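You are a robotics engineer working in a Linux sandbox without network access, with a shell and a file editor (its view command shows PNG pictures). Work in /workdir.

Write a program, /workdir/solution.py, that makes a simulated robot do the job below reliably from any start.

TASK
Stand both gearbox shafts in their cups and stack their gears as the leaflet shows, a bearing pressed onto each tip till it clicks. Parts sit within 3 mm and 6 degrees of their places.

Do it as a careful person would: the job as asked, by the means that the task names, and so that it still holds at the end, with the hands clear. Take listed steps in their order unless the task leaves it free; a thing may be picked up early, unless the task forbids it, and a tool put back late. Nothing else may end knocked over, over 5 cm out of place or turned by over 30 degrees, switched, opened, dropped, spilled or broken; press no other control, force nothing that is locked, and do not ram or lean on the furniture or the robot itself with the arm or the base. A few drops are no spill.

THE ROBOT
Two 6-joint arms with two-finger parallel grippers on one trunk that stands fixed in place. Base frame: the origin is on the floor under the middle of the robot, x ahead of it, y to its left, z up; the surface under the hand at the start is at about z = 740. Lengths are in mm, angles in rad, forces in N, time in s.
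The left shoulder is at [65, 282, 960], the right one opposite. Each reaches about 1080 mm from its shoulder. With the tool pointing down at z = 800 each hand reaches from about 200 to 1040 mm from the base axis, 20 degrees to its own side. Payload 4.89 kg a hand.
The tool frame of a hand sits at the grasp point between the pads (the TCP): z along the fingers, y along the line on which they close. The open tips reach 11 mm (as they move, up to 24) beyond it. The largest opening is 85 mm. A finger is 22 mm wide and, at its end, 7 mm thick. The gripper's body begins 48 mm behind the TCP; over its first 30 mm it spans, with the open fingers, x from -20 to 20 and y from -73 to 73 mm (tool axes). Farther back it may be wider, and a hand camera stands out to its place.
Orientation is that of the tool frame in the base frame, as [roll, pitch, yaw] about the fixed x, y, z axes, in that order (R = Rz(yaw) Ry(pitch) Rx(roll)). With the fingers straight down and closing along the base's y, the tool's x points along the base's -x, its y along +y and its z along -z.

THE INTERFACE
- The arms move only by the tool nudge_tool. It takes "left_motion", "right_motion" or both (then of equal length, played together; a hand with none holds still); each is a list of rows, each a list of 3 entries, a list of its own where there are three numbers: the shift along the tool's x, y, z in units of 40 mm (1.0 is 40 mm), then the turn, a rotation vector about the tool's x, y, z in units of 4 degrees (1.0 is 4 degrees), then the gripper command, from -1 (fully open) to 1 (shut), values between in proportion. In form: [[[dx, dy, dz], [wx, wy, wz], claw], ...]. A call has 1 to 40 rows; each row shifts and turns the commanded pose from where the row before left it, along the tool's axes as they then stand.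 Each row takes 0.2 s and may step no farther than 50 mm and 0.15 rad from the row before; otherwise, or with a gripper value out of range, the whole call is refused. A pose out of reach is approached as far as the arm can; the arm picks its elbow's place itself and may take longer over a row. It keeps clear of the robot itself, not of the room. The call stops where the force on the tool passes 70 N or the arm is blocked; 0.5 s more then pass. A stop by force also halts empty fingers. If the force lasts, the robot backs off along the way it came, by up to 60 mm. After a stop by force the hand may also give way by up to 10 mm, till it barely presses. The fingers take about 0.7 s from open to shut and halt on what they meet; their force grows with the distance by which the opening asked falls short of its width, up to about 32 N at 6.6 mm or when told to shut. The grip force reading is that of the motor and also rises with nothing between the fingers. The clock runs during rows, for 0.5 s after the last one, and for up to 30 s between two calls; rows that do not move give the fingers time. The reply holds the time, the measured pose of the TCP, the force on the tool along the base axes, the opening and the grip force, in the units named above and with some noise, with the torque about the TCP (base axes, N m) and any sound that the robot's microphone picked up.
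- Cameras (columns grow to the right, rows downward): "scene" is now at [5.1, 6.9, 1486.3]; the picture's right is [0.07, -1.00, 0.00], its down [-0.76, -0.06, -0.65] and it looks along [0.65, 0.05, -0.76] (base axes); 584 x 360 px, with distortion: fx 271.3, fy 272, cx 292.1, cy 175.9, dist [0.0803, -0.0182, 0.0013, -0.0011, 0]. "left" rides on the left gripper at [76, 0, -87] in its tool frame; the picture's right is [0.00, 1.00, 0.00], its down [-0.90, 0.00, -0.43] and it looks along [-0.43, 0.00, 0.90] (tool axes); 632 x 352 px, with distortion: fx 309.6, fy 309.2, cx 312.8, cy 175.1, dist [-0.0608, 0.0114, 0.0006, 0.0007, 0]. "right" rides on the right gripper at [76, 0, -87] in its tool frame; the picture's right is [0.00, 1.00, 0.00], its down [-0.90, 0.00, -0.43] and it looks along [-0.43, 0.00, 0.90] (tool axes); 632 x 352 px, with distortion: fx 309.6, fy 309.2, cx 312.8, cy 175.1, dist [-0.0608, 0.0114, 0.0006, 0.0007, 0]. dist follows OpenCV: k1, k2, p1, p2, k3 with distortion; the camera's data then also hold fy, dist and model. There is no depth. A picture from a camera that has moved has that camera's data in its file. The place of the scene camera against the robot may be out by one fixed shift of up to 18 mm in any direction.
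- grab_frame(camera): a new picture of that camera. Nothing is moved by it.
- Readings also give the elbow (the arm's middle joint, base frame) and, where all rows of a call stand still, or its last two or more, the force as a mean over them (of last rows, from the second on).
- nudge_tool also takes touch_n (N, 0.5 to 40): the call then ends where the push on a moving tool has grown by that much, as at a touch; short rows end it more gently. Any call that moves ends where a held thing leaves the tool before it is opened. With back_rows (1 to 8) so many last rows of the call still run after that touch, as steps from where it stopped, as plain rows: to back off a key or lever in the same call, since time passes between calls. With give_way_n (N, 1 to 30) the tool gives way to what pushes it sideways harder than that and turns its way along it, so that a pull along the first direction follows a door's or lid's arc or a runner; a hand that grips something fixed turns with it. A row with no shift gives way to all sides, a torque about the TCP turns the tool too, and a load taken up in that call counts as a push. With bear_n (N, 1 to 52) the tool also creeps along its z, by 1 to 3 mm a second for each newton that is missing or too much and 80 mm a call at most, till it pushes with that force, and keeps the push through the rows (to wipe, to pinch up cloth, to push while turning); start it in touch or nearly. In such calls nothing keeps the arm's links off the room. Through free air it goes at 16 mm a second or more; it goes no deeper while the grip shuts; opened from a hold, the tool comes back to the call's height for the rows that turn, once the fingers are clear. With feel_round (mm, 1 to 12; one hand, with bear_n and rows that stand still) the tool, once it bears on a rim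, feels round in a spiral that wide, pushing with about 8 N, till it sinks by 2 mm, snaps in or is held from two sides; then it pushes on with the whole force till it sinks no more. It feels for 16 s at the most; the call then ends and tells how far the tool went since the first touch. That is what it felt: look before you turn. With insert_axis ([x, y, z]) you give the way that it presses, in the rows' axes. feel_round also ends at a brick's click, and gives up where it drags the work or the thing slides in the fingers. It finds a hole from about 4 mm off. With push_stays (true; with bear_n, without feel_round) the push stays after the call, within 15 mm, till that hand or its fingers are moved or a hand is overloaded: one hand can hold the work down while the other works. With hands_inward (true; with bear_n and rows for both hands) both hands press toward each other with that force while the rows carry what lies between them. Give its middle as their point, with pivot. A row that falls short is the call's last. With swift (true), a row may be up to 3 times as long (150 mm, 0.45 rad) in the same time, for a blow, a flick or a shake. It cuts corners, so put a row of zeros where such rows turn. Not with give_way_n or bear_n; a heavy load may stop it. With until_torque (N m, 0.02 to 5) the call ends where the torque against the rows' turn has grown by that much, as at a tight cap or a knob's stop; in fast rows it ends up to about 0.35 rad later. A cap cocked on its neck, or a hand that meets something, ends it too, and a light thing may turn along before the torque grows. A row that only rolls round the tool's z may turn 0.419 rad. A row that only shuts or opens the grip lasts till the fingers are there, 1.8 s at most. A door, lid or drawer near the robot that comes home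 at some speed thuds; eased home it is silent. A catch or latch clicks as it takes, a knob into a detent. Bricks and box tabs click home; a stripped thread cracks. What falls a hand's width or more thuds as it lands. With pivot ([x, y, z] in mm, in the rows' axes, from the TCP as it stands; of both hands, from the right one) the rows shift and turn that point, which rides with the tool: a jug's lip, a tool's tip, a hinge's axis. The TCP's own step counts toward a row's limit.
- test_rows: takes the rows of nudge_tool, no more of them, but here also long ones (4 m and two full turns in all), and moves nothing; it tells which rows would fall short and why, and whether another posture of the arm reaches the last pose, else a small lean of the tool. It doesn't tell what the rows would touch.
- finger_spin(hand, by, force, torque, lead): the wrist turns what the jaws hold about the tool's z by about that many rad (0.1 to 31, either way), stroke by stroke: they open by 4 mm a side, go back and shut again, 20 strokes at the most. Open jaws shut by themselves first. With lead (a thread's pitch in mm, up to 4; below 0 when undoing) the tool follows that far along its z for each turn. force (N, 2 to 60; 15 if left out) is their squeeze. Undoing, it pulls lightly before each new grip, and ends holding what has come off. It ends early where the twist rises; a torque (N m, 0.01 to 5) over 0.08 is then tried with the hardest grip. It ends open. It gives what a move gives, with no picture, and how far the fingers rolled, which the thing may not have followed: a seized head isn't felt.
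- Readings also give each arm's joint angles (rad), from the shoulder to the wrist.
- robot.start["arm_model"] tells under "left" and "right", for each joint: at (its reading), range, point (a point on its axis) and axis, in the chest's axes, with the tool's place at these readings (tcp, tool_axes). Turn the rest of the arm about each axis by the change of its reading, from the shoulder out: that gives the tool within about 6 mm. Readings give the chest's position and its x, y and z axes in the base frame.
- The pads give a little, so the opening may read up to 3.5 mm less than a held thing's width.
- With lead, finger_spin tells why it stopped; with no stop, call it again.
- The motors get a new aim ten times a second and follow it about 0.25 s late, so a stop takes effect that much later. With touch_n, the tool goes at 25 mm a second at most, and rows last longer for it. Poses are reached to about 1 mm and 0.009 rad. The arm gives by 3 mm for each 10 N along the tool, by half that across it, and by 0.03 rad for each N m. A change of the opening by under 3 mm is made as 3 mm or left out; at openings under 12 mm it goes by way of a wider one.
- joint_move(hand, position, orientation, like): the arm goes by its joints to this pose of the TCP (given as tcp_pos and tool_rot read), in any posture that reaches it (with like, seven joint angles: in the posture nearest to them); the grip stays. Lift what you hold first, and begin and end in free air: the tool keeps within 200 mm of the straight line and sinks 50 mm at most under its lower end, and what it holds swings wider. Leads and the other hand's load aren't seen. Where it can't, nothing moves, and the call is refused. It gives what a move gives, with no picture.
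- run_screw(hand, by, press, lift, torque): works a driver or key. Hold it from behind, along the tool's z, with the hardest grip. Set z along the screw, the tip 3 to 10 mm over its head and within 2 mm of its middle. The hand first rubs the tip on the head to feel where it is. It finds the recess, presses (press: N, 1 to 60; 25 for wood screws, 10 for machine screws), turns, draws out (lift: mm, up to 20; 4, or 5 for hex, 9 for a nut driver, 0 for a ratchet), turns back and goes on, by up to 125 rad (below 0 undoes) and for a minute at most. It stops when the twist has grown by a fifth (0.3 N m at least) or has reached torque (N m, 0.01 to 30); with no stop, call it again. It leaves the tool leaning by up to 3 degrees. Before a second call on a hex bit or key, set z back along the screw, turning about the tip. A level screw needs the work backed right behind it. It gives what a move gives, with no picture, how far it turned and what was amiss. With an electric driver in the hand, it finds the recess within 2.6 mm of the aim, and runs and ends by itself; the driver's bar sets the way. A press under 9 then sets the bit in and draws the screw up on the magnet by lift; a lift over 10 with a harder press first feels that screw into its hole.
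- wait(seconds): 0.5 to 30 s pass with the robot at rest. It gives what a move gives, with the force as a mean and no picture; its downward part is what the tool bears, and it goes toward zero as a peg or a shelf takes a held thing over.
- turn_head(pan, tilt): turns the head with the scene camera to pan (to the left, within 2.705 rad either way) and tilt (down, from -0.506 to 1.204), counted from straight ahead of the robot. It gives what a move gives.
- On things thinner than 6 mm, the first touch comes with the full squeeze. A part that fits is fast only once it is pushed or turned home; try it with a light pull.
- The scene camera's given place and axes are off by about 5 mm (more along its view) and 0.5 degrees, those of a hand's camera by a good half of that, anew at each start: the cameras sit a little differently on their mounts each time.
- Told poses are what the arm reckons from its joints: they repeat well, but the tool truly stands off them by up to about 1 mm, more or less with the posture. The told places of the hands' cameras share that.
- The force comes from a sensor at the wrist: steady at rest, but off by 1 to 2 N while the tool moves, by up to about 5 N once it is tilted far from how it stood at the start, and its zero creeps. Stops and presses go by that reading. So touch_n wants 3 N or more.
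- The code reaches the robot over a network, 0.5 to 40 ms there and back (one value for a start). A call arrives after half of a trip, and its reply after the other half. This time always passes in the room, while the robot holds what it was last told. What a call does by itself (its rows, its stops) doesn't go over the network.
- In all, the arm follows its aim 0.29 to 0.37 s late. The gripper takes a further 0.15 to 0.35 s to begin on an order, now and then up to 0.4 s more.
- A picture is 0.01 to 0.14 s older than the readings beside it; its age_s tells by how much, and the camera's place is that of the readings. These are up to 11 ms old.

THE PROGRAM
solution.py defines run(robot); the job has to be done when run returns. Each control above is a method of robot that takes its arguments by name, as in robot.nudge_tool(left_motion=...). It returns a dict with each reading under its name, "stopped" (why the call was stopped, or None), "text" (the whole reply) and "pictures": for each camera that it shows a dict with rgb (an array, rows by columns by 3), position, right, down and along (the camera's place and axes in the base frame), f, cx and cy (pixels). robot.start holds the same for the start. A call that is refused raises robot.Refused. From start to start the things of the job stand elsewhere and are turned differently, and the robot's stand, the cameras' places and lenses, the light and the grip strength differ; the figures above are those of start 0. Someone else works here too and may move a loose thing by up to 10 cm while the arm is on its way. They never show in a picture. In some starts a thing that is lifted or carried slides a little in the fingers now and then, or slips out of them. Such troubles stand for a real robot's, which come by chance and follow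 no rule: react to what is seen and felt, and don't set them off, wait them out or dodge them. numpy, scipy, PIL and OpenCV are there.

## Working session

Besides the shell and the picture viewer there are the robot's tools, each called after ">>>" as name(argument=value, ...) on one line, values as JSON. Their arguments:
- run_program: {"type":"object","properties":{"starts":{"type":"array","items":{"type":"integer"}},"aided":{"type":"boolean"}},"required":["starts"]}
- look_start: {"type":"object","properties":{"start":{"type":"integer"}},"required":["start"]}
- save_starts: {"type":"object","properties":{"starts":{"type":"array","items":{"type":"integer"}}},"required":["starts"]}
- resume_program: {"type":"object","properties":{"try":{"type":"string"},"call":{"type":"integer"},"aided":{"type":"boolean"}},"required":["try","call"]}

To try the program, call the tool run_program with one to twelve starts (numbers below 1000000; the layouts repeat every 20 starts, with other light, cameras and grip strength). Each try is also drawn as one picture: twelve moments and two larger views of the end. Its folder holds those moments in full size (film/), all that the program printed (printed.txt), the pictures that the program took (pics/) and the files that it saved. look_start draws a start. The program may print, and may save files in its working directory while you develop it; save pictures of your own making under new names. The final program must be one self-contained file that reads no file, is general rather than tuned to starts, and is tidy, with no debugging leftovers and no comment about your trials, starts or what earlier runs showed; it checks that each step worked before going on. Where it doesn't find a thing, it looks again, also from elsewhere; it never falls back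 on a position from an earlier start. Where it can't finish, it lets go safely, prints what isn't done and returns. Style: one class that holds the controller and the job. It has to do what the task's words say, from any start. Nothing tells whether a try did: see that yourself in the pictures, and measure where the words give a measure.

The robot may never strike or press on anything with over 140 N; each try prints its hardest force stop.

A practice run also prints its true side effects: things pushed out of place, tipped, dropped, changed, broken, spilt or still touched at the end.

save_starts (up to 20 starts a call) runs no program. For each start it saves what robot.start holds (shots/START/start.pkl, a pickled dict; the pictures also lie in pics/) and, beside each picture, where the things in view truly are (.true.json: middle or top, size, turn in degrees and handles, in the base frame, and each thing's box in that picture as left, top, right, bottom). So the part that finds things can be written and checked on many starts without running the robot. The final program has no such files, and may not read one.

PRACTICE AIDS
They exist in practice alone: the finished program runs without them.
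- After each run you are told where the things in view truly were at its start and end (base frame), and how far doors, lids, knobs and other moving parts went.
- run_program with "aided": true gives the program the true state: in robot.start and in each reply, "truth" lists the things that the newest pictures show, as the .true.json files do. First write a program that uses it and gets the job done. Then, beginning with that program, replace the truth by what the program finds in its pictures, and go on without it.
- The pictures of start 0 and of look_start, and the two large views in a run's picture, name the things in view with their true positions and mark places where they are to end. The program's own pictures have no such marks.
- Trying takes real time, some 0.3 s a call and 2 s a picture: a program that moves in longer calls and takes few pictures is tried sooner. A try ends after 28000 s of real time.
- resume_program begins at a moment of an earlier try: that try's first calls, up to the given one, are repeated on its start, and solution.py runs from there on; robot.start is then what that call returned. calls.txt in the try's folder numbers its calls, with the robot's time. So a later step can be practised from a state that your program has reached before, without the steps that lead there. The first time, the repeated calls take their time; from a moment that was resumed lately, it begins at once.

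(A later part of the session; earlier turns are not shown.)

```bash
cd /workdir && cmp solution.py clean_031.py && echo same; ls -d runs/031_* ; d=$(ls -d runs/031_* | head -1); ls $d; head -20 $d/calls.txt; echo; for d in runs/031_*; do echo "== $d: calls $(wc -l < $d/calls.txt)"; cat $d/printed.txt; done
```

```text
same
runs/031_start104130
runs/031_start115356
runs/031_start18341
runs/031_start25562
runs/031_start33783
runs/031_start41904
runs/031_start56125
runs/031_start64346
runs/031_start7200
runs/031_start72567
runs/031_start88788
runs/031_start93909
calls.txt
film
film.png
pics
printed.txt
solution.py
1 1.9 s nudge_tool
2 4.6 s nudge_tool
3 4.7 s grab_frame
4 8.5 s nudge_tool
5 8.5 s grab_frame
6 10.2 s nudge_tool
7 10.2 s grab_frame
8 13.5 s nudge_tool
9 14.8 s nudge_tool
10 14.8 s grab_frame
11 16.8 s nudge_tool
12 19.7 s nudge_tool
13 21.0 s nudge_tool
14 21.1 s grab_frame
15 23.0 s nudge_tool
16 27.5 s nudge_tool
17 27.6 s grab_frame
18 32.8 s nudge_tool
19 34.1 s nudge_tool
20 34.1 s grab_frame

== runs/031_start104130: calls 632
Both shafts are built and both bearings have clicked.
== runs/031_start115356: calls 664
Both shafts are built and both bearings have clicked.
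== runs/031_start18341: calls 637
Both shafts are built and both bearings have clicked.
== runs/031_start25562: calls 644
Both shafts are built and both bearings have clicked.
== runs/031_start33783: calls 686
Both shafts are built and both bearings have clicked.
== runs/031_start41904: calls 642
Both shafts are built and both bearings have clicked.
== runs/031_start56125: calls 619
Both shafts are built and both bearings have clicked.
== runs/031_start64346: calls 669
Both shafts are built and both bearings have clicked.
== runs/031_start7200: calls 665
Both shafts are built and both bearings have clicked.
== runs/031_start72567: calls 626
Both shafts are built and both bearings have clicked.
== runs/031_start88788: calls 660
Both shafts are built and both bearings have clicked.
== runs/031_start93909: calls 609
Both shafts are built and both bearings have clicked.
```

```bash
cd /workdir && grep -iE "held thing|left the|thud|slip|slid|fell|drop" runs/031_*/*.txt | cut -c1-260 | head -50
```

```text
(no output)
```

View /workdir/runs/031_start33783/film.png

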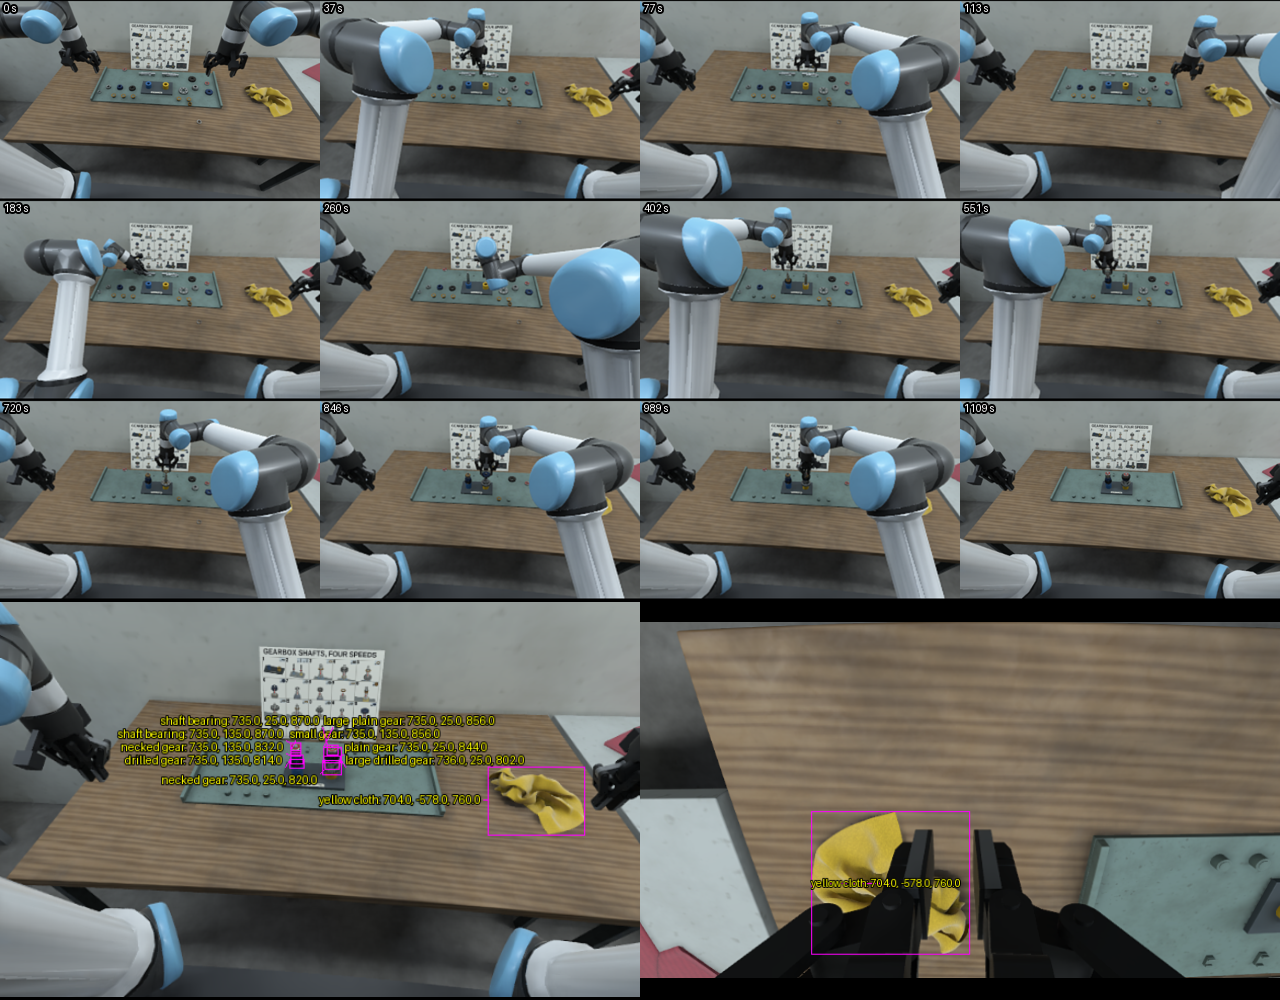

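```bash
cd /workdir && python3 -m py_compile solution.py && echo compiles; grep -nE "open\(|pickle|truth|imwrite|np\.save|np\.load" solution.py; grep -nE "^class |^def |^import|^from" solution.py; for d in runs/031_*; do cmp -s $d/solution.py solution.py && echo "$d same, pictures: $(grep -c grab_frame $d/calls.txt), end: $(tail -1 $d/calls.txt)"; done
```

```text
compiles
7:import itertools
8:from collections import namedtuple
9:from functools import lru_cache
10:from types import SimpleNamespace
12:import cv2
13:import numpy as np
14:from numpy.linalg import inv, norm
15:from scipy.optimize import least_squares
16:from scipy.spatial.transform import Rotation
26:def ring(name, colour, width, height, bore=18, marks=()):
30:def gear(name, colour, width, bore=18, keyed=True, neck=()):
35:def shaft(name, journal, shoulder, thickness):
92:def turn(x=0, y=0, z=0):
96:def pose(place=(0, 0, 0), axes=LEVEL):
102:def apply(matrix, points):
106:def unit(vectors):
110:def azimuth(vector):
114:def lean(axis):
119:def heading(axes):
124:def pointing(yaw, pitch=0):
129:def lattice(spans, step):
134:def circle(radii, angles, z=0):
138:def middle(thing):
142:def reach(width):
147:def hand_for(place):
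151:def finger_boxes(width):
161:def teeth_of(kind):
165:def tooth_radius(radius, teeth, angles):
172:def rims(kind):
193:def outline(kind, eye):
218:def tint_of(rgb):
222:def steel_tint(view, stand):
228:def steeliness(rgb, steel):
233:def gradients(rgb):
239:def grain_of(rgb, free):
244:def edge_field(rgb, free, grain):
251:def make_view(picture, camera, steel=0, hidden=()):
266:def close_up(view, place, radius):
276:def uncovered(view, point_sets, margin=1):
287:def hulls(things, widest=np.inf):
294:def without(view, things):
299:def project(view, points):
304:def shifted_pixels(view, points, shifts):
311:def sample(image, pixels):
315:def shows(view, place, radius=12):
320:def nearest_views(views, place):
325:def sight_line(view, place):
331:def level_grid(centre, spans, step):
337:def peaks(response, size, least):
342:def colour_name(rgb):
351:def colour_along(view, points):
355:def ring_colours(view, place):
361:def looks_right(views, thing):
373:def cup_pairs(view, height):
386:def plan_view(view, height, step):
393:def ring_spots(view, height):
410:def shaft_cover(kind, along, aside, slant=0):
423:def shaft_spots(view, height, kind=PINION_SHAFT):
443:def seen_edges(view, kind, where):
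451:def search(views, kind, guesses, shifts):
470:def trace(view, kind, where, span):
485:def score_of(kind, traces, matched, lenience=0):
505:def refine(views, kind, guess, play, axes=LEVEL):
534:def best_of(things):
538:def fit(views, kind, guesses, shifts, play, axes=LEVEL):
547:def clearance(kind, where, floors):
553:def attitudes(kind, tilts):
560:def fit_ring(views, kind, spot, floors, tilts=(0,)):
577:def refit_ring(views, thing):
588:def tint_misses(views, kind, where):
606:def fit_shaft(views, kind, where, stiffness=1e3):
623:def fit_stand(view, guess):
632:def block(where, half_x, half_y, radius):
637:def blocks_of(thing):
648:def gaps(points, blocks):
658:def hand_points(*widths):
669:def shaft_grasps(thing):
679:def ring_grasps(thing):
692:def plan_grasp(thing, blocks, pivots, failed):
710:def centred(thing, tool):
717:def pitch_of(load):
722:def held_over(load, place, yaw):
727:def laid_at(load, place):
744:class GearboxJob:
1380:def run(robot):
runs/031_start104130 same, pictures: 123, end: 632 1056.5 s nudge_tool
runs/031_start115356 same, pictures: 137, end: 664 1073.2 s nudge_tool
runs/031_start18341 same, pictures: 123, end: 637 1035.3 s nudge_tool
runs/031_start25562 same, pictures: 130, end: 644 1064.7 s nudge_tool
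runs/031_start33783 same, pictures: 130, end: 686 1108.5 s nudge_tool
runs/031_start41904 same, pictures: 123, end: 642 1032.7 s nudge_tool
runs/031_start56125 same, pictures: 123, end: 619 1039.2 s nudge_tool
runs/031_start64346 same, pictures: 130, end: 669 1062.3 s nudge_tool
runs/031_start7200 same, pictures: 130, end: 665 1053.1 s nudge_tool
runs/031_start72567 same, pictures: 130, end: 626 982.4 s nudge_tool
runs/031_start88788 same, pictures: 123, end: 660 1082.4 s nudge_tool
runs/031_start93909 same, pictures: 123, end: 609 988.1 s nudge_tool
```

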